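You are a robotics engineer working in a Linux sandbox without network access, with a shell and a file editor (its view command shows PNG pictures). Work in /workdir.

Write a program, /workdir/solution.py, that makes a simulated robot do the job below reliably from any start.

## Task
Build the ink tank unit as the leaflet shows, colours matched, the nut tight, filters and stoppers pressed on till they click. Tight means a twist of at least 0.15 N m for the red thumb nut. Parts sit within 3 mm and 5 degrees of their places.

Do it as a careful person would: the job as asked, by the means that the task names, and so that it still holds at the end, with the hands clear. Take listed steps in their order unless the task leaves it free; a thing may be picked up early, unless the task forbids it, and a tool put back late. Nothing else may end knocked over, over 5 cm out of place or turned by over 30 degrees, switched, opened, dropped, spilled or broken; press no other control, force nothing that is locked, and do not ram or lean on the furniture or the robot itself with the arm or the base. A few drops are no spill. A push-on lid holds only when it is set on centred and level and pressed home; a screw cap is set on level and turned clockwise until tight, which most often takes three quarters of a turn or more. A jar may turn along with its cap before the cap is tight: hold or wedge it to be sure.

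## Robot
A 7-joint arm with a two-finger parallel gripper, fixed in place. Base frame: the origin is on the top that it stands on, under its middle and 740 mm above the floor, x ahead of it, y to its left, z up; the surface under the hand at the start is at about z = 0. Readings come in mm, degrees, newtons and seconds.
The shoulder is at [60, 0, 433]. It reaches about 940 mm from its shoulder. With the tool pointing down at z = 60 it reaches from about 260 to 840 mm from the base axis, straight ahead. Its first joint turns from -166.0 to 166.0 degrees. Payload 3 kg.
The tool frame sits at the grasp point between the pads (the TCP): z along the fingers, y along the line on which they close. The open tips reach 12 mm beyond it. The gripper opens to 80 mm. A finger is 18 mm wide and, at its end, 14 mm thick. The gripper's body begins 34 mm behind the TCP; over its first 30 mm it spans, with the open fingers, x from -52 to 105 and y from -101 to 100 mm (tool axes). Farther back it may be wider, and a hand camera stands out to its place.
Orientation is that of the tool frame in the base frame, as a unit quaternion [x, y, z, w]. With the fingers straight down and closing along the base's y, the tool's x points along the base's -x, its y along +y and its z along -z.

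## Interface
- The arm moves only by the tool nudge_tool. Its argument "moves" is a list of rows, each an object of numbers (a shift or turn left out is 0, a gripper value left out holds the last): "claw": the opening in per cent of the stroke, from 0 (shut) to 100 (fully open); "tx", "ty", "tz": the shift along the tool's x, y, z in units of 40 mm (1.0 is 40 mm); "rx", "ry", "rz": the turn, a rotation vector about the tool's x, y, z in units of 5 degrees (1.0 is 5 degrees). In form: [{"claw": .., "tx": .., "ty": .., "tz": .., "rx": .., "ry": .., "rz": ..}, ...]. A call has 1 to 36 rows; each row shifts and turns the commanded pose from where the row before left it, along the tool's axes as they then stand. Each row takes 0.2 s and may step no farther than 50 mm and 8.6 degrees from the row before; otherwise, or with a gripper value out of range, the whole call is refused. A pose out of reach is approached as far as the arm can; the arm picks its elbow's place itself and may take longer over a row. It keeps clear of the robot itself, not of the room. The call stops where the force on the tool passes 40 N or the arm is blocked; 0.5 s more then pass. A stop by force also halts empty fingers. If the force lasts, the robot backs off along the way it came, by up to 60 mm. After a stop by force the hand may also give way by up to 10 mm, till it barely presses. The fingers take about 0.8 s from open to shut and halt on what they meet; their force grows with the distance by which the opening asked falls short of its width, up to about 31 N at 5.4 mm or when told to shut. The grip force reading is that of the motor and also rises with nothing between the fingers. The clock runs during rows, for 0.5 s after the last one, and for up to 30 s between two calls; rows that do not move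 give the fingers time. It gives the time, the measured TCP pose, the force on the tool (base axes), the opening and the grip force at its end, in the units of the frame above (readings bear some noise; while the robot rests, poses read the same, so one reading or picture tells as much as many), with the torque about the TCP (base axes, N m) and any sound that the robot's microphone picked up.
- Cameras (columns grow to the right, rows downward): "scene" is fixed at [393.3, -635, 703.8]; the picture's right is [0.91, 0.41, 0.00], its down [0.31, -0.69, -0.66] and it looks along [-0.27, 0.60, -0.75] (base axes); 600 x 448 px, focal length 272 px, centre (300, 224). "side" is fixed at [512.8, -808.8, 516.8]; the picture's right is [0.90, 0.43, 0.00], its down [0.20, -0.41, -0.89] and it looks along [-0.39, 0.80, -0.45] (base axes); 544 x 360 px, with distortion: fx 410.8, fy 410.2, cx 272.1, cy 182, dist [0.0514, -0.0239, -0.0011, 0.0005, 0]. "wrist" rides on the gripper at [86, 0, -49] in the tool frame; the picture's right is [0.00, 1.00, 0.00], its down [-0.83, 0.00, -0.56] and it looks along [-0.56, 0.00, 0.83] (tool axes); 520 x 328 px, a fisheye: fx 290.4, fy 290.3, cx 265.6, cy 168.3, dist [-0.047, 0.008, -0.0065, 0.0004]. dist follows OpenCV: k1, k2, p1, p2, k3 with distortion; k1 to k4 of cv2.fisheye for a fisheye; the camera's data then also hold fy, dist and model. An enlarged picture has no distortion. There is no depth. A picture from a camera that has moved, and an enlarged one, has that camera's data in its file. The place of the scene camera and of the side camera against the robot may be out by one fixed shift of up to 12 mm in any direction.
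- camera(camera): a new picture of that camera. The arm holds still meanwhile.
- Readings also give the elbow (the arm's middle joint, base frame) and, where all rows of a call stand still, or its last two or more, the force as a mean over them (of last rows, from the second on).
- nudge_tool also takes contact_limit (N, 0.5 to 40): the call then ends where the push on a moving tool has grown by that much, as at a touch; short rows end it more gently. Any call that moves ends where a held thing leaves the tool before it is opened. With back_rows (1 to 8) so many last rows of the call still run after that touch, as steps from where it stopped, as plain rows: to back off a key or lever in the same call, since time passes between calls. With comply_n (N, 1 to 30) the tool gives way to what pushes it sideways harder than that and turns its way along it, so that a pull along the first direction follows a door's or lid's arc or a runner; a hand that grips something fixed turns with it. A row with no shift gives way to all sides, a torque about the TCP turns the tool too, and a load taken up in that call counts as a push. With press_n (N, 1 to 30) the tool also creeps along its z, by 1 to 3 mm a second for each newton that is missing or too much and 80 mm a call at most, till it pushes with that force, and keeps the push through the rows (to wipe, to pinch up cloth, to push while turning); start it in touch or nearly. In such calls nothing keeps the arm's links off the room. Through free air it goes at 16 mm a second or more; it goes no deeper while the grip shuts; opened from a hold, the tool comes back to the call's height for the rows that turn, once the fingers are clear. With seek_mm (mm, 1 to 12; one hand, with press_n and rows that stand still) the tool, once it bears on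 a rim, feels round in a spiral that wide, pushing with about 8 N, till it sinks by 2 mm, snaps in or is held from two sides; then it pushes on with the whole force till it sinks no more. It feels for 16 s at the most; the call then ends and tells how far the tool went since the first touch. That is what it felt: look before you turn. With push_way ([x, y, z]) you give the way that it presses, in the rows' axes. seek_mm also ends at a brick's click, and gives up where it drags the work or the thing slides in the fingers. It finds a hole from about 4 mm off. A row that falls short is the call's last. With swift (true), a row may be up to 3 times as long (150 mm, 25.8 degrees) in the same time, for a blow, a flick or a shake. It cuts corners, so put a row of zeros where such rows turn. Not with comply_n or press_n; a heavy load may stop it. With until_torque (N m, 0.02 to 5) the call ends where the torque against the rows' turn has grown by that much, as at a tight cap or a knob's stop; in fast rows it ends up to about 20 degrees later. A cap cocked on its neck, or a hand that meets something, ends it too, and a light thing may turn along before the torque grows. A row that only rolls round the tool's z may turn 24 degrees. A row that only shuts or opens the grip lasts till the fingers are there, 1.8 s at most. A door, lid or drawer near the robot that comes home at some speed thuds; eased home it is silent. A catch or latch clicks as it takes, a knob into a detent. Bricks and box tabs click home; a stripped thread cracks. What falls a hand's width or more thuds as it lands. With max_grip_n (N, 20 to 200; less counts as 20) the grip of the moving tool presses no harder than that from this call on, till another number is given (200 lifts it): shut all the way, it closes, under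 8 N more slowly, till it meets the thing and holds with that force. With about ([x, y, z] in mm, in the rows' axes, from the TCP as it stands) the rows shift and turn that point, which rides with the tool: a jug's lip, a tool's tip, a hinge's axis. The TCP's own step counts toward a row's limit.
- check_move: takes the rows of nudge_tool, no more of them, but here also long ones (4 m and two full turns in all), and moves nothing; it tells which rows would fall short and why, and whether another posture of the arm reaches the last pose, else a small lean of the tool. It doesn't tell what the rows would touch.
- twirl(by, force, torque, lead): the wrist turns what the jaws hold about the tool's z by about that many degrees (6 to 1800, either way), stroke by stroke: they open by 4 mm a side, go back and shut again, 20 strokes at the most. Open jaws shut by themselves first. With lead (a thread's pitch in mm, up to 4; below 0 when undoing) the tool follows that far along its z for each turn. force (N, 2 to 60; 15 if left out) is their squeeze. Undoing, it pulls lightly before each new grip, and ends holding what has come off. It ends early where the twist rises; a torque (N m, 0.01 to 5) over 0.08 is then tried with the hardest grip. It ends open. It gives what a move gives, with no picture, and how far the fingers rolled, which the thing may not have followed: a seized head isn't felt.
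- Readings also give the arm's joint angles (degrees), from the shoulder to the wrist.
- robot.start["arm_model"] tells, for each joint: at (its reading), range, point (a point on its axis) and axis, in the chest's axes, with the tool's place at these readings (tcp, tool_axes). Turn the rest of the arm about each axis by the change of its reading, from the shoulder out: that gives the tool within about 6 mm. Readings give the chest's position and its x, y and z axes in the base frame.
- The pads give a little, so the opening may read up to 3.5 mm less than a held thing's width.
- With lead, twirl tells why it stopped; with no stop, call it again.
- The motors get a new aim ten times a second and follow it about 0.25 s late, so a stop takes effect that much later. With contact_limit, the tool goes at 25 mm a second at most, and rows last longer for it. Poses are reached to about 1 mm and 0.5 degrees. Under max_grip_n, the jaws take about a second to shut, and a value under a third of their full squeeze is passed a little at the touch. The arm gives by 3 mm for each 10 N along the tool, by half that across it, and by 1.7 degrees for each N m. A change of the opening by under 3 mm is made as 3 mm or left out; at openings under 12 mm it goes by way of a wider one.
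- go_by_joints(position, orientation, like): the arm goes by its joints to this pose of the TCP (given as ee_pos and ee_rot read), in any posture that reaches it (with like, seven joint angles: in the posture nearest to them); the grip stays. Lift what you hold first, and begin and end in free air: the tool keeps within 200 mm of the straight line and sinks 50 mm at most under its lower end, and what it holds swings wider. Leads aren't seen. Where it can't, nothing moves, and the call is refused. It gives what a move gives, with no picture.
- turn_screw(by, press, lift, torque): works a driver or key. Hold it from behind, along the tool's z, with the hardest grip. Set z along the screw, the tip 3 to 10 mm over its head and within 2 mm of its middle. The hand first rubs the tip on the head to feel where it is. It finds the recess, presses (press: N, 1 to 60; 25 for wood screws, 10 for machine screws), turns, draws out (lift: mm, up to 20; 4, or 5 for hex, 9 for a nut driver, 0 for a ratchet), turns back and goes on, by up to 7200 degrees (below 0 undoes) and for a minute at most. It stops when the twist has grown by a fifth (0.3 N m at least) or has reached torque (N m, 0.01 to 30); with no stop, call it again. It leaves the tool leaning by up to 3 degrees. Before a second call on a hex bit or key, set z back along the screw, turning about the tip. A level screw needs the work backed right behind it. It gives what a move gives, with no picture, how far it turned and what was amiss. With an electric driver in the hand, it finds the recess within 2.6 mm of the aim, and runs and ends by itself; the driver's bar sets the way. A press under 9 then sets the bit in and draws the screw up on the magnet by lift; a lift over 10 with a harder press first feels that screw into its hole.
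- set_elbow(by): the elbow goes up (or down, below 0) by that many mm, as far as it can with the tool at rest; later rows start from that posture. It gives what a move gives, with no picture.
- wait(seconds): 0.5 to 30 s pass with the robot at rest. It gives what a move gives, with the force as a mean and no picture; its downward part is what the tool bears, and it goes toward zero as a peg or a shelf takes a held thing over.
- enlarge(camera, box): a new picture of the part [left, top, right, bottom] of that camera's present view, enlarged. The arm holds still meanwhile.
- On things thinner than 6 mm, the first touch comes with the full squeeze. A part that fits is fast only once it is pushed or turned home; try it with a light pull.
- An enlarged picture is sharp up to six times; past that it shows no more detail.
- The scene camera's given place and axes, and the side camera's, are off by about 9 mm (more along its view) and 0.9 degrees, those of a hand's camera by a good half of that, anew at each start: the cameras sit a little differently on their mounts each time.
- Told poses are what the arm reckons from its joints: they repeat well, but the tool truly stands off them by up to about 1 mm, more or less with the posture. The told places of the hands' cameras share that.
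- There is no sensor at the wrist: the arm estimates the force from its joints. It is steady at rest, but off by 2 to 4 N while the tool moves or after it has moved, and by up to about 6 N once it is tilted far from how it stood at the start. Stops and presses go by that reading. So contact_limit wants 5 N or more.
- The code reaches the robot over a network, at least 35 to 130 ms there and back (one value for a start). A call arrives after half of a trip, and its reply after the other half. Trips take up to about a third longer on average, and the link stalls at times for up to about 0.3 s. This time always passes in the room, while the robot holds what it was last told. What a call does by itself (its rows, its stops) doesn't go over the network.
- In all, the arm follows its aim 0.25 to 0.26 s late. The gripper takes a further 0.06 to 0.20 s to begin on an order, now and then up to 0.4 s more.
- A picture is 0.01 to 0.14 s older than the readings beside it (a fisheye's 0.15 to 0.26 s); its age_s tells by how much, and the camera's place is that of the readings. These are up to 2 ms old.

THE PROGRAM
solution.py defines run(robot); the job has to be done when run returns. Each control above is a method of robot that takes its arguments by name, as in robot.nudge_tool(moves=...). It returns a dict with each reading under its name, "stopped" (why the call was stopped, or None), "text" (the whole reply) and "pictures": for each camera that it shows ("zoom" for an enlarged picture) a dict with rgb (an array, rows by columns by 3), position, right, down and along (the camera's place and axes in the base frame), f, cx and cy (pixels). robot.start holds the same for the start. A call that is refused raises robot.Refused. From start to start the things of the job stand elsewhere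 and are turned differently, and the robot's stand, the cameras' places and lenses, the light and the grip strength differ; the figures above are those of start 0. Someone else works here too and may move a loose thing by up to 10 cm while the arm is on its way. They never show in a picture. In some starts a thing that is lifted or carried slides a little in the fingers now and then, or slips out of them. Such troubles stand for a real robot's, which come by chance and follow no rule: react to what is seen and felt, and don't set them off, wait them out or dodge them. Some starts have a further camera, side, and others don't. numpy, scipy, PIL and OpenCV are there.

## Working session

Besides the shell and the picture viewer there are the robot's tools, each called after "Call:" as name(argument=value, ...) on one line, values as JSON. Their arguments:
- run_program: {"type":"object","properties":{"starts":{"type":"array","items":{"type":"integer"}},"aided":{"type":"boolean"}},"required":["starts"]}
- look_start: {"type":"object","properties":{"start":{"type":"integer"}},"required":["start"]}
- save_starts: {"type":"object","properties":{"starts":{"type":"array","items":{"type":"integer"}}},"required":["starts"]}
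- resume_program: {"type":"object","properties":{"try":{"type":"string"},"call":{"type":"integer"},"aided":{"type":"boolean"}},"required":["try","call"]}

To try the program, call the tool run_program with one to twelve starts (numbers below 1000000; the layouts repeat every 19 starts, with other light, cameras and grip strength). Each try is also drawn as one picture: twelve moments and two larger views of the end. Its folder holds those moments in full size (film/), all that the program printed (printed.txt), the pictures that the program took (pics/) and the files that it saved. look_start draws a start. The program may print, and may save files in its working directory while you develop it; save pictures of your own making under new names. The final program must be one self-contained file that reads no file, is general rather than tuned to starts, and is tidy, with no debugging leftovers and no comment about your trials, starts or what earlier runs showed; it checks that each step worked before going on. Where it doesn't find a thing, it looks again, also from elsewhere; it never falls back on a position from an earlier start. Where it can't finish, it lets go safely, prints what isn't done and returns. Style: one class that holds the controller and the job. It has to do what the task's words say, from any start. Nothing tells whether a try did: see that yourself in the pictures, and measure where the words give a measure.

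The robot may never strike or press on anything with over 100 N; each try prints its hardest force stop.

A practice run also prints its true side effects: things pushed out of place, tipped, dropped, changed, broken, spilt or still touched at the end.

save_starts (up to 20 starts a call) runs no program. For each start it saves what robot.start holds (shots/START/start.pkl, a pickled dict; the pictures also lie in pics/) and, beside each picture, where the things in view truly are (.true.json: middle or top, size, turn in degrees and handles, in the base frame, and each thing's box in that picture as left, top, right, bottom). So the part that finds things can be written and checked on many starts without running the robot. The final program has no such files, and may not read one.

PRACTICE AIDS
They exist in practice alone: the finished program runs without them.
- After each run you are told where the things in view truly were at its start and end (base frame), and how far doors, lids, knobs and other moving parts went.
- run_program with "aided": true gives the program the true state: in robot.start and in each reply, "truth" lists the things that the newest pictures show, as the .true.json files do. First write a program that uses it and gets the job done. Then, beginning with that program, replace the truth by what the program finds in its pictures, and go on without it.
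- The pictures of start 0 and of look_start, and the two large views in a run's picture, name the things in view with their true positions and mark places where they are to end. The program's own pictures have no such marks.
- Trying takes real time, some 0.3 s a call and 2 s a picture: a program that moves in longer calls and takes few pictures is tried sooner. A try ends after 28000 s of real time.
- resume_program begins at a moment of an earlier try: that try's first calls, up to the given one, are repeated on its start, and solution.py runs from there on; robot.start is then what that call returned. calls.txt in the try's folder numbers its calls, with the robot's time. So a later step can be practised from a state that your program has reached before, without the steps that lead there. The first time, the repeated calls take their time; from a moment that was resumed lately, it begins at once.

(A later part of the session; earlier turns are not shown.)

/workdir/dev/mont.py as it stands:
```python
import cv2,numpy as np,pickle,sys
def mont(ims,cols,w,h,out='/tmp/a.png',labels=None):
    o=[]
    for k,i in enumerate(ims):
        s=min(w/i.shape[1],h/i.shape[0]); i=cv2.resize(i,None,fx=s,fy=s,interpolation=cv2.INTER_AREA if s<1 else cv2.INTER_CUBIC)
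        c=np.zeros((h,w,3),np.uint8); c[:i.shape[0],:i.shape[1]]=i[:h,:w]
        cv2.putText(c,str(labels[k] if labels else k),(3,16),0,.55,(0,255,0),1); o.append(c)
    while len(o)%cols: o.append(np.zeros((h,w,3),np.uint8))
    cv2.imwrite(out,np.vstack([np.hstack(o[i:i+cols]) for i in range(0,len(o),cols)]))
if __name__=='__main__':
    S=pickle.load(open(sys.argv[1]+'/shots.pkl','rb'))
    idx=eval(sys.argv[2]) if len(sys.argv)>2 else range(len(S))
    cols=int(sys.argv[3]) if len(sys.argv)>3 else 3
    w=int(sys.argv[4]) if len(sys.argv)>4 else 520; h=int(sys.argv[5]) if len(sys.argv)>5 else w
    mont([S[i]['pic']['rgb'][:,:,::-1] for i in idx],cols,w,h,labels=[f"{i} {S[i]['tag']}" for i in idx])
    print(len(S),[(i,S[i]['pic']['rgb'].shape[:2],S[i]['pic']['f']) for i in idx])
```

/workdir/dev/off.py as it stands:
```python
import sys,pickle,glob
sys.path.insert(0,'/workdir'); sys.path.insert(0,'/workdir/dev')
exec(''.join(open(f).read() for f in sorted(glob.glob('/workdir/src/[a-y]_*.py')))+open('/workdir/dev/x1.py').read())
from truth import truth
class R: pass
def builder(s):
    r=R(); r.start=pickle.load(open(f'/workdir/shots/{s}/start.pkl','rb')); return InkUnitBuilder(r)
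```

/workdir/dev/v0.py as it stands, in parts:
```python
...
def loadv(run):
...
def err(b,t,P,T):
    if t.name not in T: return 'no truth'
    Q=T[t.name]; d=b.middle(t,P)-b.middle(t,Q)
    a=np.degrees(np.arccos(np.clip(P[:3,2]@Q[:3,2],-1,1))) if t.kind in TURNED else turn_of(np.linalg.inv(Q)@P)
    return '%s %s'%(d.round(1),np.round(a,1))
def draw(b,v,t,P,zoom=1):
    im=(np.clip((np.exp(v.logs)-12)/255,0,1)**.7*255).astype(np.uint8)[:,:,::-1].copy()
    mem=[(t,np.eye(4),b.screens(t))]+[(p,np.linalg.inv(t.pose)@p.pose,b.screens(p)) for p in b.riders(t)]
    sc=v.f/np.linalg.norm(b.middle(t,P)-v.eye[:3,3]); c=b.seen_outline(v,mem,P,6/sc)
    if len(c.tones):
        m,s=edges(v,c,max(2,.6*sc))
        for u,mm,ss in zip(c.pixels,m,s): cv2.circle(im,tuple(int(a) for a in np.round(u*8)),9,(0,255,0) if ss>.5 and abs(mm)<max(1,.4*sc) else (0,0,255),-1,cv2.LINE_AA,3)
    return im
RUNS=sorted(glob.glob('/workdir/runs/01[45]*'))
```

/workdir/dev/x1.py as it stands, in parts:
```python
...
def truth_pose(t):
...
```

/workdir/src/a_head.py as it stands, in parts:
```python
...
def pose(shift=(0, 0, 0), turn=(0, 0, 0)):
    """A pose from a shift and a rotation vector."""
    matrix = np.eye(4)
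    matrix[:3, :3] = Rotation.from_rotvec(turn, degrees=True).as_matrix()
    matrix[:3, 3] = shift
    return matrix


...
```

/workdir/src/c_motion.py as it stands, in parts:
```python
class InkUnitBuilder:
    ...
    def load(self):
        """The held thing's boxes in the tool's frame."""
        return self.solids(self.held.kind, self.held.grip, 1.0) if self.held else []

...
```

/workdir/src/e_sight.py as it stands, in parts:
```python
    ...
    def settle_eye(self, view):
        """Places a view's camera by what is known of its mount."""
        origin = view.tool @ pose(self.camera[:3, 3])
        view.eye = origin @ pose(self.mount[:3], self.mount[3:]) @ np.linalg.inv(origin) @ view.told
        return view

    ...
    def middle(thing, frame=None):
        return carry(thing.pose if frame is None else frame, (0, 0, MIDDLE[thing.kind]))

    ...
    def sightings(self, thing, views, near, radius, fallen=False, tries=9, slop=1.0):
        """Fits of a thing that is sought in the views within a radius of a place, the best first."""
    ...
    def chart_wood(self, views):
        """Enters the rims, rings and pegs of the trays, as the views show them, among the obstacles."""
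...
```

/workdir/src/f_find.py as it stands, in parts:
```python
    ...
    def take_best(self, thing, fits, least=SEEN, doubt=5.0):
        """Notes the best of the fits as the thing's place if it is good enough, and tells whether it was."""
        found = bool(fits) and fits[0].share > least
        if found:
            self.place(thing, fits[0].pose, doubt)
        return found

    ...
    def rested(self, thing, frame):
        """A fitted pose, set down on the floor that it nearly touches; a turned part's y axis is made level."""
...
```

```bash
cd /workdir && sed -i 's/for depth in range(-12, 13, 4):/for depth in range(-16, 17, 4):/' src/f_find.py && cat > dev/v4.py <<'E'
exec(open('/workdir/dev/v0.py').read())
CAL=pickle.load(open('/workdir/dev/cal2.pkl','rb'))
for run in [RUNS[i] for i in eval(sys.argv[1])]:
    b,V,T=loadv(run); h=b.holder; b.mount,h.pose=CAL[run]; h.doubt=.5; [b.settle_eye(v) for v in V]; print(run[-3:])
    S=[v for v in V if v.tag=='survey']; t00=time.time()
    for n,t in b.things.items():
        if t is h: continue
        t0=time.time()
        if n=='leaflet': F=b.sightings(t,[v for v in V if v.tag=='ring'],b.middle(h),350,tries=3); t.doubt=0
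        else: F=b.sightings(t,S,h.pose[:3,3],750)
        ok=b.take_best(t,F,doubt=0 if n=='leaflet' else 5)
        far=[f for f in F if np.linalg.norm(b.middle(t,f.pose)-b.middle(t,F[0].pose))>15]
        bad=not ok or F[0].share<.6 or (far and far[0].share>.45) or (n in T and np.linalg.norm(b.middle(t)-b.middle(t,T[n]))>4)
        if bad: print('  %-16s'%n,'%.1fs'%(time.time()-t0),'%.2f/%.1f v%d'%(F[0].share,F[0].evidence,F[0].views) if F else None,'next %.2f/%.1f'%(far[0].share,far[0].evidence) if far else '',err(b,t,F[0].pose,T) if F else '')
    t0=time.time(); b.chart_wood(S); print('  survey %.0fs wood %.1fs boxes %d'%(t0-t00,time.time()-t0,len(b.woodwork))); W=b.wood.copy()
    for n,t in b.things.items():
        vs=[v for v in V if v.tag==n]
        if len(vs)<2: continue
        TT={}
        for u in vs[-1].truth:
            x=truth_pose(u)
            if x: TT[x[0]]=x[3]
        if n not in TT: continue
        t0=time.time(); F=b.sightings(t,vs,b.middle(t,TT[n])+(3,-3,0),25,fallen=True,slop=.6)
        oth=[f for f in F if f.pose[:3,2]@F[0].pose[:3,2]<.9 or t.kind=='tank' and f.pose[:3,0]@F[0].pose[:3,0]<.9]
        print('   ex %-16s'%n,'%.1fs'%(time.time()-t0),'%.2f/%.1f'%(F[0].share,F[0].evidence),'next %.2f/%.1f'%(oth[0].share,oth[0].evidence) if oth else '',err(b,t,F[0].pose,TT),'->',err(b,t,b.rested(t,F[0].pose),TT))
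    cv2.imwrite('/tmp/wood%s.png'%run[-2:],255*W[::-1]); pickle.dump((b.things,b.woodwork),open('/workdir/dev/things%s.pkl'%run[-2:],'wb'))
E
(python3 dev/v4.py "range(0,6)" > /tmp/o1.txt 2>&1 &  python3 dev/v4.py "range(6,11)" > /tmp/o2.txt 2>&1; wait); cat /tmp/o1.txt /tmp/o2.txt
```

```text
rt0
  leaflet          6.3s 0.59/3.3 v4 next 0.43/0.4 [1.3 2.  1.7] [-0.  -0.   0.4]
  magenta filter   0.8s 0.81/3.8 v2 next 0.61/1.2 [ 0.5  1.8 -1. ] 90.7
  yellow stopper   0.5s 0.65/1.4 v1 next 0.26/-1.3 [-1.5 -2.5  5.5] 83.1
  black stopper    8.7s 0.83/3.6 v2 next 0.60/1.1 [ 2.1  0.5 -0.4] 1.3
  clamp bar        19.0s 0.92/10.7 v4 next 0.52/1.9 [-0.2  0.3 -1.7] [   0.1    1.  -179.6]
  survey 63s wood 0.1s boxes 658
   ex yellow tank      1.1s 0.94/9.7 next 0.68/5.6 [ 0.1 -0.2 -0.8] [0.1 0.  0.3] -> [ 0.1 -0.2  0.4] [0.1 0.  0.3]
   ex black tank       1.1s 0.57/3.2 next 0.44/0.7 [ 1.1  0.2 -4.2] [ 1.3 -0.4  0.6] -> [ 1.1  0.2 -4.2] [ 1.3 -0.4  0.6]
   ex thumb nut        0.4s 0.78/5.8 next 0.45/0.8 [ 0.3 -0.7  1.8] 2.4 -> [ 0.3 -0.7  0.3] 0.0
   ex cyan filter      0.8s 0.89/9.1 next 0.27/-2.4 [-0.4 -0.  -0.2] 90.5 -> [-0.4 -0.   0.8] 90.5
   ex black filter     0.8s 0.83/8.3 next 0.40/0.0 [-0.   0.4 -0.4] 89.0 -> [-0.   0.4  0.8] 89.0
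   ex magenta stopper  0.5s 0.97/8.8 next 0.48/1.1 [0.5 0.  0.1] 0.7 -> [0.5 0.  0.3] 0.7
   ex black stopper    0.6s 0.96/8.4 next 0.50/1.4 [ 0.8 -0.4 -0.2] 0.9 -> [ 0.8 -0.4  0.3] 0.9
   ex clamp bar        0.5s 0.92/8.6  [ 0.2  0.5 -1.7] [ 0.5 -0.1  0.4] -> [ 0.2  0.5 -1.7] [ 0.5 -0.1  0.4]
rt5
  magenta filter   0.9s 0.72/3.9 v3 next 0.68/1.6 [-0.7  0.2 -1. ] 3.9
  yellow filter    1.0s 0.68/2.2 v2 next 0.47/0.3 [ 0.3  0.7 -2.9] 2.2
  black filter     11.3s 0.73/3.4 v2 next 0.63/1.2 [-0.4  0.  -2.8] 3.0
  cyan stopper     0.7s 0.53/1.4 v3 next 0.50/0.6 [-0.9  0.8 -0. ] 11.0
  magenta stopper  0.6s 0.75/2.1 v1 next 0.53/0.5 [-2.   0.2  1.6] 90.8
  yellow stopper   0.9s 0.66/1.6 v1 next 0.61/0.9 [-0.7  1.9 -4.4] 6.8
  black stopper    8.8s 0.83/2.6 v1 next 0.62/1.5 [ 0.7 -0.4  2.2] 0.6
  clamp bar        19.7s 0.95/10.4 v4 next 0.71/6.1 [ 0.6  0.4 -3.1] [ -0.   -2.6 179.9]
  survey 66s wood 0.2s boxes 1332
   ex magenta tank     1.1s 0.92/9.6 next 0.86/8.4 [ 0.4  0.3 -1. ] [ 0.2 -0.   0. ] -> [0.4 0.3 0.4] [ 0.2 -0.   0. ]
   ex black tank       1.1s 0.86/9.3 next 0.50/1.8 [ 0.9  0.  -1.2] [ 0.2 -0.1  0.5] -> [0.9 0.  0.4] [ 0.2 -0.1  0.5]
   ex thumb nut        0.5s 0.71/5.3 next 0.33/-1.2 [ 0.5 -0.4  2.3] 1.6 -> [ 0.5 -0.4  0.3] 0.0
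   ex yellow filter    0.9s 0.85/7.9 next 0.33/-1.3 [ 0.1  0.1 -1.3] 1.0 -> [ 0.1  0.1 -0.2] 0.0
   ex black filter     0.8s 0.87/8.3 next 0.34/-1.1 [-0.2  0.  -1.6] 0.3 -> [-0.2  0.  -0.2] 0.1
   ex cyan stopper     0.5s 0.90/7.5 next 0.48/1.2 [-0.1 -0.1 -0.7] 0.5 -> [-0.1 -0.1  0.3] 0.5
   ex black stopper    0.6s 0.94/8.1 next 0.44/0.6 [ 0.   0.3 -0.5] 0.3 -> [0.  0.3 0.3] 0.3
   ex clamp bar        0.4s 0.88/7.7  [-0.2 -0.1 -2.1] [ -0.2   0.3 179.9] -> [-0.2 -0.1 -2.1] [ -0.2   0.3 179.9]
t20
  black tank       10.1s 0.87/5.9 v2 next 0.48/0.9 [-0.7 -0.7 -1.8] [0.1 0.2 0.1]
  cyan filter      0.9s 0.65/3.5 v4 next 0.48/0.4 [-0.3 -0.6 -3.7] 0.8
  magenta filter   1.1s 0.71/3.3 v3 next 0.58/1.1 [-0.8  0.5 -3.5] 2.6
  black filter     10.5s 0.74/4.2 v3 next 0.65/1.3 [-0.8 -0.2 -3.6] 1.6
  cyan stopper     0.6s 0.49/0.7 v2 next 0.36/-0.1 [-0.8 -0.6 -2.9] 8.3
  yellow stopper   0.9s 0.57/1.9 v4 next 0.60/0.8 [ 0.3 -1.  -2.1] 102.8
  black stopper    8.1s 0.81/3.5 v2 next 0.65/1.5 [-0.2 -0.8 -3. ] 1.1
  clamp bar        18.3s 0.94/8.4 v3 next 0.71/4.9 [-0.5 -1.5 -1.5] [-0.4  0.3  0.2]
  survey 63s wood 0.2s boxes 1166
   ex cyan tank        0.9s 0.87/8.6 next 0.76/6.6 [-0.2 -0.4 -0.9] [0.  0.1 0.4] -> [-0.2 -0.4  0.3] [0.  0.1 0.4]
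   ex black tank       1.1s 0.91/9.3 next 0.79/7.1 [-0.5 -0.1 -1.5] [ 0.1 -0.  -0. ] -> [-0.5 -0.1  0.3] [ 0.1 -0.  -0. ]
   ex thumb nut        0.4s 0.74/5.8 next 0.37/-0.5 [-0.8 -0.6  1.9] 2.1 -> [-0.8 -0.6  0.3] 0.0
   ex magenta filter   0.8s 0.90/8.7 next 0.26/-2.2 [-0.8  0.5 -1.6] 0.7 -> [-0.8  0.5 -0.2] 0.6
   ex yellow stopper   0.5s 0.96/8.0 next 0.33/-0.9 [-0.  -0.3 -1. ] 2.9 -> [-0.  -0.3  0.3] 2.9
   ex black stopper    0.5s 0.97/8.6 next 0.38/-0.3 [-0.5 -0.  -1. ] 0.4 -> [-0.5 -0.   0.3] 0.3
   ex clamp bar        0.6s 0.89/7.6  [-0.6 -0.2 -2.1] [ 0.4 -0.2  0.3] -> [-0.6 -0.2 -2.1] [ 0.4 -0.2  0.3]
t21
  black tank       10.6s 0.86/4.9 v2 next 0.55/1.8 [ 0.3 -0.3 -3.5] [-0.3 -0.1  0.4]
  black filter     10.1s 0.76/3.7 v2 next 0.70/1.2 [-0.7 -0.1 -2.9] 1.4
  black stopper    7.8s 0.61/1.7 v2 next 0.65/1.3 [-0.4  0.8 -1.9] 12.5
  clamp bar        17.8s 0.95/11.0 v4 next 0.54/2.3 [ 0.1 -0.5 -2.9] [ 0.3  0.  -0. ]
  survey 59s wood 0.1s boxes 394
   ex magenta tank     0.9s 0.75/7.0 next 0.59/3.6 [ 0.3 -0.9 -2.2] [-0.2  0.7 -0.4] -> [ 0.3 -0.9 -2.2] [-0.2  0.7 -0.4]
   ex black tank       1.0s 0.78/7.0 next 0.65/4.6 [ 0.6  0.  -2.2] [ 0.6 -0.2  0.1] -> [ 0.6  0.  -2.2] [ 0.6 -0.2  0.1]
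   ex thumb nut        0.4s 0.79/6.8 next 0.43/0.5 [ 0.3 -0.4  2.3] 2.6 -> [ 0.3 -0.4  0.3] 0.0
   ex yellow filter    0.7s 0.83/7.8 next 0.36/-0.8 [ 0.3 -0.  -1.6] 1.1 -> [ 0.3 -0.  -0.2] 0.2
   ex black filter     0.8s 0.89/8.7 next 0.34/-0.9 [-0.1 -0.  -1.6] 0.7 -> [-0.1 -0.  -0.2] 0.6
   ex cyan stopper     0.5s 0.97/8.5 next 0.45/0.7 [-0.5  0.  -0.7] 0.4 -> [-0.5  0.   0.3] 0.4
   ex black stopper    0.6s 0.89/7.3 next 0.56/2.5 [-0.   0.9 -1.4] 13.0 -> [-0.   0.9  0.3] 13.0
   ex clamp bar        0.4s 0.93/9.0  [-0.4 -0.3 -2.1] [-0.7 -0.1  0. ] -> [-0.4 -0.3 -2.1] [-0.7 -0.1  0. ]
t22
  black tank       9.8s 0.84/5.4 v2 next 0.55/1.5 [-0.1 -0.7  0.4] [-0.3  0.1 -0.3]
  cyan filter      0.7s 0.65/2.5 v2 next 0.46/0.5 [ 0.5 -0.8 -1.7] 90.1
  black filter     10.2s 0.77/3.9 v2 next 0.57/1.4 [ 0.3 -0.8 -1.6] 90.0
  yellow stopper   0.5s 0.52/0.7 v1 next 0.30/-0.9 [-0.3  0.2  1.6] 1.2
  black stopper    8.3s 0.79/3.3 v2 next 0.55/0.9 [ 2.   1.3 -1.4] 90.7
  clamp bar        18.3s 0.94/11.0 v4 next 0.63/4.8 [ 0.6 -0.5 -2.3] [ -0.   -1.3 179.9]
  survey 59s wood 0.1s boxes 272
   ex magenta tank     1.0s 0.94/10.8 next 0.69/5.9 [ 0.6 -0.1 -0.6] [-0.   0.2 -0.2] -> [ 0.6 -0.1  0.4] [-0.   0.2 -0.2]
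   ex black tank       1.0s 0.67/5.5 next 0.35/-0.9 [ 1.6  0.2 -1.7] [-0.5 -1.5 -1. ] -> [ 1.6  0.2 -1.7] [-0.5 -1.5 -1. ]
   ex thumb nut        0.4s 0.79/6.7 next 0.41/0.1 [ 0.3 -1.4  3.3] 1.3 -> [ 0.3 -1.4  3.3] 0.0
   ex yellow filter    0.7s 0.88/8.5 next 0.44/0.7 [-0.1 -0.5 -0.1] 89.4 -> [-0.1 -0.5  0.8] 89.4
   ex black filter     0.7s 0.82/7.4 next 0.45/0.9 [-0.1 -1.6 -0.1] 90.2 -> [-0.1 -1.6  0.8] 90.2
   ex cyan stopper     0.4s 0.90/7.8 next 0.32/-1.0 [-0.3 -0.5 -0.3] 0.2 -> [-0.3 -0.5  0.3] 0.1
   ex black stopper    0.5s 0.95/7.9 next 0.67/3.7 [ 1.7  0.7 -0.4] 90.0 -> [1.7 0.7 0.3] 90.0
   ex clamp bar        0.4s 0.88/8.1  [ 0.2 -0.4 -1.4] [-0.5 -0.2 -0. ] -> [ 0.2 -0.4 -1.4] [-0.5 -0.2 -0. ]
t23
  black filter     10.0s 0.67/3.0 v3 next 0.67/1.2 [ 1.1 -0.9 -3.5] 0.0
  cyan stopper     0.4s 0.75/2.7 v2 next 0.62/1.0 [ 0.4 -3.2 -1.1] 97.0
  magenta stopper  0.5s 0.77/3.1 v2 next 0.48/0.3 [ 0.1 -1.1 -2.6] 2.5
  yellow stopper   0.7s 0.61/2.4 v4 next 0.52/0.4 [ 0.8 -1.3 -2.5] 3.7
  black stopper    8.5s 0.73/3.9 v4 next 0.65/1.4 [ 0.7 -1.3 -2.5] 0.9
  clamp bar        18.0s 0.91/8.0 v2 next 0.85/4.7 [ 0.7 -0.6 -3.4] [ 2.4 -0.   0.1]
  survey 59s wood 0.1s boxes 1018
   ex magenta tank     0.9s 0.87/8.6 next 0.64/4.8 [ 0.5 -0.8 -1.4] [-0.   0.   0.3] -> [ 0.5 -0.8  0.3] [-0.   0.   0.3]
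   ex black tank       0.9s 0.89/8.9 next 0.82/7.6 [ 0.2 -0.1 -2.3] [-0.3 -0.7 -0.1] -> [ 0.2 -0.1 -2.3] [-0.3 -0.7 -0.1]
   ex thumb nut        0.4s 0.75/6.2 next 0.40/-0.1 [-1.4 -1.1  3. ] 1.0 -> [-1.4 -1.1  3. ] 0.0
   ex yellow filter    0.6s 0.82/7.3 next 0.43/0.4 [ 0.4 -0.9 -1.8] 0.4 -> [ 0.4 -0.9 -0.2] 0.4
   ex black filter     0.7s 0.91/9.5 next 0.41/0.2 [ 0.9 -0.7 -1.8] 0.3 -> [ 0.9 -0.7 -0.2] 0.3
   ex cyan stopper     0.4s 0.91/7.9 next 0.29/-1.5 [-0.  -0.8 -1.2] 0.3 -> [-0.  -0.8  0.3] 0.3
   ex black stopper    0.5s 0.96/8.0 next 0.59/2.7 [ 0.5 -0.8 -0.5] 0.2 -> [ 0.5 -0.8  0.3] 0.1
   ex clamp bar        0.4s 0.91/8.2  [ 0.2  0.2 -1.8] [ 1.6 -0.1  0.1] -> [ 0.2  0.2 -1.8] [ 1.6 -0.1  0.1]
t25
  magenta filter   0.6s 0.77/3.8 v2 next 0.50/0.5 [-1.   0.4 -2.3] 0.4
  black stopper    8.4s 0.75/2.9 v2 next 0.59/1.1 [-0.1  1.1 -0.7] 33.5
  clamp bar        18.9s 0.92/10.2 v4 next 0.79/7.3 [-0.7 -1.  -2.3] [  -0.1   -0.  -179.9]
  survey 62s wood 0.2s boxes 1011
   ex yellow tank      1.1s 0.94/9.5 next 0.70/5.8 [-0.1 -0.8 -0.7] [-0.1 -0.1  0.1] -> [-0.1 -0.8  0.4] [-0.1 -0.1  0.1]
   ex black tank       1.2s 0.81/8.2 next 0.54/2.6 [-0.4 -0.9 -1.8] [0.3 0.  0.5] -> [-0.4 -0.9  0.4] [0.3 0.  0.5]
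   ex thumb nut        0.4s 0.79/6.8 next 0.45/0.9 [-1.1 -0.4  2.2] 1.4 -> [-1.1 -0.4  0.3] 0.0
   ex cyan filter      0.8s 0.91/9.0 next 0.46/1.1 [-0.8  0.1 -1.9] 1.6 -> [-0.8  0.1 -0.2] 0.3
   ex black filter     0.8s 0.85/8.4 next 0.40/-0.0 [-0.4  0.4 -1.5] 0.7 -> [-0.4  0.4 -0.2] 0.5
   ex magenta stopper  0.5s 0.97/8.9 next 0.41/0.1 [ 0.4  0.6 -0.7] 0.2 -> [0.4 0.6 0.3] 0.2
   ex black stopper    0.6s 0.93/7.9 next 0.60/2.8 [ 0.3  0.8 -1.1] 33.3 -> [0.3 0.8 0.3] 33.3
   ex clamp bar        0.5s 0.91/8.4  [-0.6 -0.8 -2.2] [  -0.1   -1.9 -179.8] -> [-0.6 -0.8 -2.2] [  -0.1   -1.9 -179.8]
t26
  magenta filter   0.8s 0.67/2.8 v2 next 0.50/0.9 [-1.5 -0.  -2.4] 1.2
  black filter     11.0s 0.81/4.3 v2 next 0.56/1.3 [-0.8 -0.2 -2.3] 2.8
  cyan stopper     0.5s 0.59/1.7 v2  [-0.6 -0.1 -0.9] 2.0
  black stopper    9.4s 0.73/3.0 v2 next 0.61/1.2 [-1.4  0.6 -1.4] 9.6
  clamp bar        19.1s 0.94/10.6 v4 next 0.79/7.3 [ 0.1 -0.5 -2.7] [ -0.1  -0.2 180. ]
  survey 63s wood 0.2s boxes 854
   ex yellow tank      1.0s 0.73/6.1 next 0.73/6.0 [-0.  -0.5 -1. ] [  0.3   0.2 179.5] -> [-0.  -0.5  0.4] [  0.3   0.2 179.5]
   ex black tank       1.1s 0.53/2.5 next 0.22/-3.0 [-0.4 -0.8 -1.7] [   0.4   -0.  -177.3] -> [-0.4 -0.8  0.4] [   0.4   -0.  -177.3]
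   ex thumb nut        0.4s 0.72/5.7 next 0.38/-0.3 [ 0.6 -0.6  2.1] 3.3 -> [ 0.6 -0.6  0.3] 0.0
   ex cyan filter      0.7s 0.89/8.7 next 0.46/1.1 [ 0.   0.4 -1.7] 2.2 -> [ 0.   0.4 -0.2] 2.2
   ex black filter     0.8s 0.81/7.4 next 0.44/0.6 [ 0.5  0.6 -2. ] 1.2 -> [ 0.5  0.6 -0.2] 1.0
   ex magenta stopper  0.6s 0.97/8.8 next 0.61/3.1 [-0.2 -0.1 -1. ] 0.2 -> [-0.2 -0.1  0.3] 0.2
   ex black stopper    0.6s 0.95/8.1 next 0.65/3.5 [-0.1  0.3 -1.2] 10.4 -> [-0.1  0.3  0.3] 10.4
   ex clamp bar        0.5s 0.88/7.9  [-0.4 -0.4 -2.6] [ -0.2   5.1 179.9] -> [-0.4 -0.4 -2.6] [ -0.2   5.1 179.9]
t27
  leaflet          5.5s 0.83/6.2 v4 next 0.31/-1.3 [ 4.8  1.1 -1.6] [-0.  0.  0.]
  cyan filter      0.8s 0.64/2.6 v3 next 0.33/-0.8 [ 3.8  0.3 -2.7] 89.7
  magenta filter   0.5s 0.81/3.2 v1 next 0.44/0.2 [ 4.1 -0.2 -4.4] 90.6
  yellow filter    0.8s 0.58/1.9 v2 next 0.39/-0.1 [1.8 1.2 1.2] 3.0
  black filter     10.4s 0.77/3.8 v2 next 0.60/1.3 [ 3.6  0.6 -5.4] 89.3
  cyan stopper     0.4s 0.55/1.6 v3  [ 5.2  0.4 -3.6] 88.4
  black stopper    8.8s 0.79/2.4 v1 next 0.47/0.4 [ 3.5 -1.3  1.7] 0.2
  clamp bar        17.9s 0.93/10.7 v4 next 0.67/2.9 [-0.   0.7 -1.3] [  0.1  -0.9 180. ]
  survey 60s wood 0.1s boxes 972
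   ex cyan tank        1.0s 0.88/8.9 next 0.65/5.1 [ 0.7  0.6 -1.5] [ 0.1  0.1 -0.3] -> [0.7 0.6 0.4] [ 0.1  0.1 -0.3]
   ex black tank       1.1s 0.81/8.3 next 0.70/5.5 [ 2.   0.5 -2.2] [-0.3  0.3 -0.3] -> [ 2.   0.5 -2.2] [-0.3  0.3 -0.3]
   ex thumb nut        0.4s 0.78/6.6 next 0.34/-1.1 [-0.1 -2.2  2.8] 1.2 -> [-0.1 -2.2  0.3] 0.0
   ex magenta filter   0.7s 0.87/8.3 next 0.19/-3.7 [ 1.6 -1.7 -1.2] 89.8 -> [ 1.6 -1.7 -0.2] 89.8
   ex black filter     0.8s 0.79/6.8 next 0.29/-1.9 [ 1.7 -1.8 -1.7] 89.3 -> [ 1.7 -1.8 -0.2] 89.3
   ex yellow stopper   0.5s 0.92/7.9 next 0.47/0.9 [ 0.4 -0.  -0.6] 0.5 -> [ 0.4 -0.   0.3] 0.2
   ex black stopper    0.6s 0.95/8.0 next 0.51/1.6 [-0.4 -1.2 -1. ] 0.5 -> [-0.4 -1.2  0.3] 0.4
   ex clamp bar        0.5s 0.88/7.8  [ 1.   0.5 -1.7] [ -0.6  -4.  179.9] -> [ 1.   0.5 -1.7] [ -0.6  -4.  179.9]
t28
  black tank       10.3s 0.79/4.8 v2 next 0.50/1.0 [-0.5 -0.2 -3.1] [ 0.7 -0.1  0.1]
  black filter     10.8s 0.81/4.2 v2 next 0.43/0.3 [-0.7  0.3 -4.5] 8.2
  cyan stopper     0.7s 0.72/2.7 v2 next 0.60/0.8 [-0.2  0.3 -3.2] 3.6
  yellow stopper   0.9s 0.60/2.0 v3 next 0.47/0.4 [-0.1 -1.7 -2.7] 90.2
  black stopper    9.0s 0.78/3.4 v3 next 0.56/1.2 [-0.1  0.1 -3.4] 14.6
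  clamp bar        17.7s 0.95/8.7 v3 next 0.77/5.9 [-0.8  0.  -2.8] [ 1.7 -0.1 -0. ]
  survey 62s wood 0.1s boxes 710
   ex cyan tank        1.0s 0.80/6.9 next 0.63/4.1 [-0.1 -0.3 -2.2] [1.  0.1 0.1] -> [-0.1 -0.3 -2.2] [1.  0.1 0.1]
   ex black tank       1.0s 0.71/5.7 next 0.68/5.2 [ 0.2 -0.6 -3.7] [ 0.9 -1.7  0.3] -> [ 0.2 -0.6 -3.7] [ 0.9 -1.7  0.3]
   ex thumb nut        0.5s 0.74/5.9 next 0.30/-1.6 [-0.6 -0.5  2.1] 2.0 -> [-0.6 -0.5  0.3] 0.0
   ex magenta filter   0.8s 0.90/9.1 next 0.22/-3.0 [-0.3 -0.6 -2.1] 0.2 -> [-0.3 -0.6 -0.2] 0.2
   ex black filter     0.8s 0.88/8.4 next 0.41/0.2 [-0.3  0.5 -2.6] 0.7 -> [-0.3  0.5 -0.2] 0.4
   ex yellow stopper   0.5s 0.97/8.6 next 0.51/1.5 [-0.4 -1.5 -1.6] 89.5 -> [-0.4 -1.5  0.3] 89.5
   ex black stopper    0.5s 0.95/8.0 next 0.58/2.6 [-0.4 -0.  -1. ] 13.0 -> [-0.4 -0.   0.3] 13.0
   ex clamp bar        0.5s 0.92/8.3  [ 0.4  0.  -2.5] [-3.1 -0.3  0.1] -> [ 0.4  0.  -2.5] [-3.1 -0.3  0.1]
t29
  leaflet          4.8s 0.92/7.3 v3 next 0.48/1.1 [ 0.6 -1.1 -0. ] [-0.   0.1 -0. ]
  black tank       8.4s 0.37/-0.3 v2 next 0.24/-1.8 [  2.8  -0.7 -11.7] [ 2.3 -1.3  1.2]
  cyan filter      0.5s 0.78/2.8 v1 next 0.36/-0.2 [-1.1 -0.9 -4.8] 89.3
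  magenta filter   0.6s 0.77/2.7 v1 next 0.54/0.7 [-0.8  1.4 -3.9] 90.3
  yellow filter    0.8s 0.65/2.5 v2 next 0.62/1.2 [-0.1 -0.2 -2.8] 2.6
  black filter     9.0s 0.80/2.9 v1 next 0.50/0.7 [-2.2  0.7 -4.2] 89.3
  cyan stopper     0.4s 0.71/1.8 v1 next 0.64/0.7 [-2.9 -0.4 -4.1] 90.2
  magenta stopper  0.6s 0.68/2.3 v2 next 0.41/0.0 [-3.2  0.5 -2.7] 88.4
  yellow stopper   0.5s 0.71/2.2 v2 next 0.57/0.6 [-2.5 -2.4 -1.1] 69.5
  black stopper    7.6s 0.61/1.3 v1 next 0.63/1.2 [-1.9  2.8 -4.2] 171.2
  clamp bar        15.5s 0.95/10.4 v4 next 0.77/6.2 [ 0.2  0.5 -2.2] [ 0. -0. -0.]
  survey 52s wood 0.1s boxes 371
   ex magenta tank     1.0s 0.86/9.3 next 0.74/6.4 [ 0.1  0.6 -0.6] [-0.  -0.  -0.3] -> [0.1 0.6 0.3] [-0.  -0.  -0.3]
   ex black tank       1.1s 0.49/1.6 next 0.47/1.2 [ 0.8  2.4 -6.8] [  0.5   0.  -10.9] -> [ 0.8  2.4 -5.5] [  0.5   0.  -10.9]
   ex thumb nut        0.4s 0.75/6.2 next 0.34/-1.0 [-0.4 -0.2  3. ] 1.6 -> [-0.4 -0.2  3. ] 0.0
   ex yellow filter    0.6s 0.80/7.3 next 0.39/-0.2 [-0.4 -0.5 -1.3] 0.4 -> [-0.4 -0.5 -0.2] 0.4
   ex black filter     0.7s 0.88/9.1 next 0.29/-2.0 [-1.1  1.  -1.4] 90.0 -> [-1.1  1.  -0.2] 90.0
   ex cyan stopper     0.5s 0.98/8.8 next 0.32/-1.2 [-1.1 -0.7 -0.3] 90.2 -> [-1.1 -0.7  0.3] 90.2
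   ex black stopper    0.6s 0.77/6.2 next 0.51/1.6 [-0.5  2.7 -1.1] 169.7 -> [-0.5  2.7 -0.5] 172.8
   ex clamp bar        0.4s 0.94/9.3  [-0.3 -0.1 -1.7] [-2.  -0.  -0.1] -> [-0.3 -0.1 -1.7] [-2.  -0.  -0.1]
```

```bash
cd /workdir && cat > dev/v5.py <<'E'
exec(open('/workdir/dev/v0.py').read())
CAL=pickle.load(open('/workdir/dev/cal2.pkl','rb')); ims=[]; L=[]
for i,n in eval(sys.argv[1]):
    run=RUNS[i]; b,V,T=loadv(run); b.mount,hp=CAL[run]; b.things,b.woodwork=pickle.load(open('/workdir/dev/things%s.pkl'%run[-2:],'rb')); b.holder=b.things['holder']; b.leaflet=b.things['leaflet']
    vs=[b.settle_eye(v) for v in V if v.tag==n]; t=b.things[n]
    TT={x[0]:x[3] for x in map(truth_pose,vs[-1].truth) if x}
    F=b.sightings(t,vs,b.middle(t,TT[n])+(3,-3,0),25,fallen=True,slop=.6)
    print(run[-2:],n,[('%.2f'%f.share,err(b,t,f.pose,TT)) for f in F[:4]])
    for v in vs: ims.append(draw(b,v,t,F[0].pose)); L.append(run[-2:]+n)
mont(ims,4,480,480,labels=L)
E
python3 dev/v5.py "[(0,'black tank'),(7,'yellow tank'),(7,'black tank'),(10,'black tank'),(10,'black stopper'),(4,'yellow filter')]"; python3 - <<'E'
import sys; sys.path.insert(0,'/workdir/dev')
from mont import mont; import cv2
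mont([cv2.imread(f'/tmp/wood{s}.png') for s in ('t0','t5','20','22')],2,800,800,out='/tmp/b.png')
E
```

```text
t0 black tank [('0.57', '[ 1.1  0.2 -4.2] [ 1.3 -0.4  0.6]'), ('0.44', '[ 1.1  0.3 -4.2] [   0.7    2.1 -179.5]'), ('0.30', '[-14.4  -3.7 -11.6] [90.7 13.4 14.7]'), ('0.26', '[-0.5  2.6 -9. ] [   1.5 -118.4 -135.3]')]
26 yellow tank [('0.73', '[-0.  -0.5 -1. ] [  0.3   0.2 179.5]'), ('0.73', '[-0.2 -0.3 -1.1] [ 0.   0.2 -0.4]'), ('0.22', '[-1.4 11.4 -9.4] [  -1.4    0.8 -126.7]'), ('0.17', '[ -6.5 -16.3 -19.5] [  -3.4 -100.8   -6.2]')]
26 black tank [('0.53', '[-0.4 -0.8 -1.7] [   0.4   -0.  -177.3]'), ('0.22', '[ 16.1  -9.5 -19. ] [-6.8 93.1  1.2]'), ('0.22', '[ 9.2 -6.3  2. ] [-0.2 -0.9 26.3]'), ('0.20', '[ 16.8  -6.1 -21.8] [-135.7   -9.4 -115.5]')]
29 black tank [('0.49', '[ 0.8  2.4 -6.8] [  0.5   0.  -10.9]'), ('0.47', '[ 0.9  2.5 -7.1] [  0.   -0.3 167.4]'), ('0.35', '[ -5.3 -12.4 -27.6] [ 69.  -69.3  69.6]'), ('0.32', '[ -4.4 -12.3 -26.2] [ 69.6  69.7 -69. ]')]
29 black stopper [('0.77', '[-0.5  2.7 -1.1] 169.7'), ('0.51', '[ 0.4  3.7 -3. ] 110.1'), ('0.44', '[-0.4  4.  -1.6] 79.1'), ('0.33', '[ 0.8  2.5 -3.9] 111.5')]
22 yellow filter [('0.88', '[-0.1 -0.5 -0.1] 89.4'), ('0.44', '[-0.9 -2.4  0.4] 89.9'), ('0.27', '[ 2.7  2.9 -6.3] 81.4'), ('0.22', '[ 5.8 -8.6 -1.1] 151.8')]
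```

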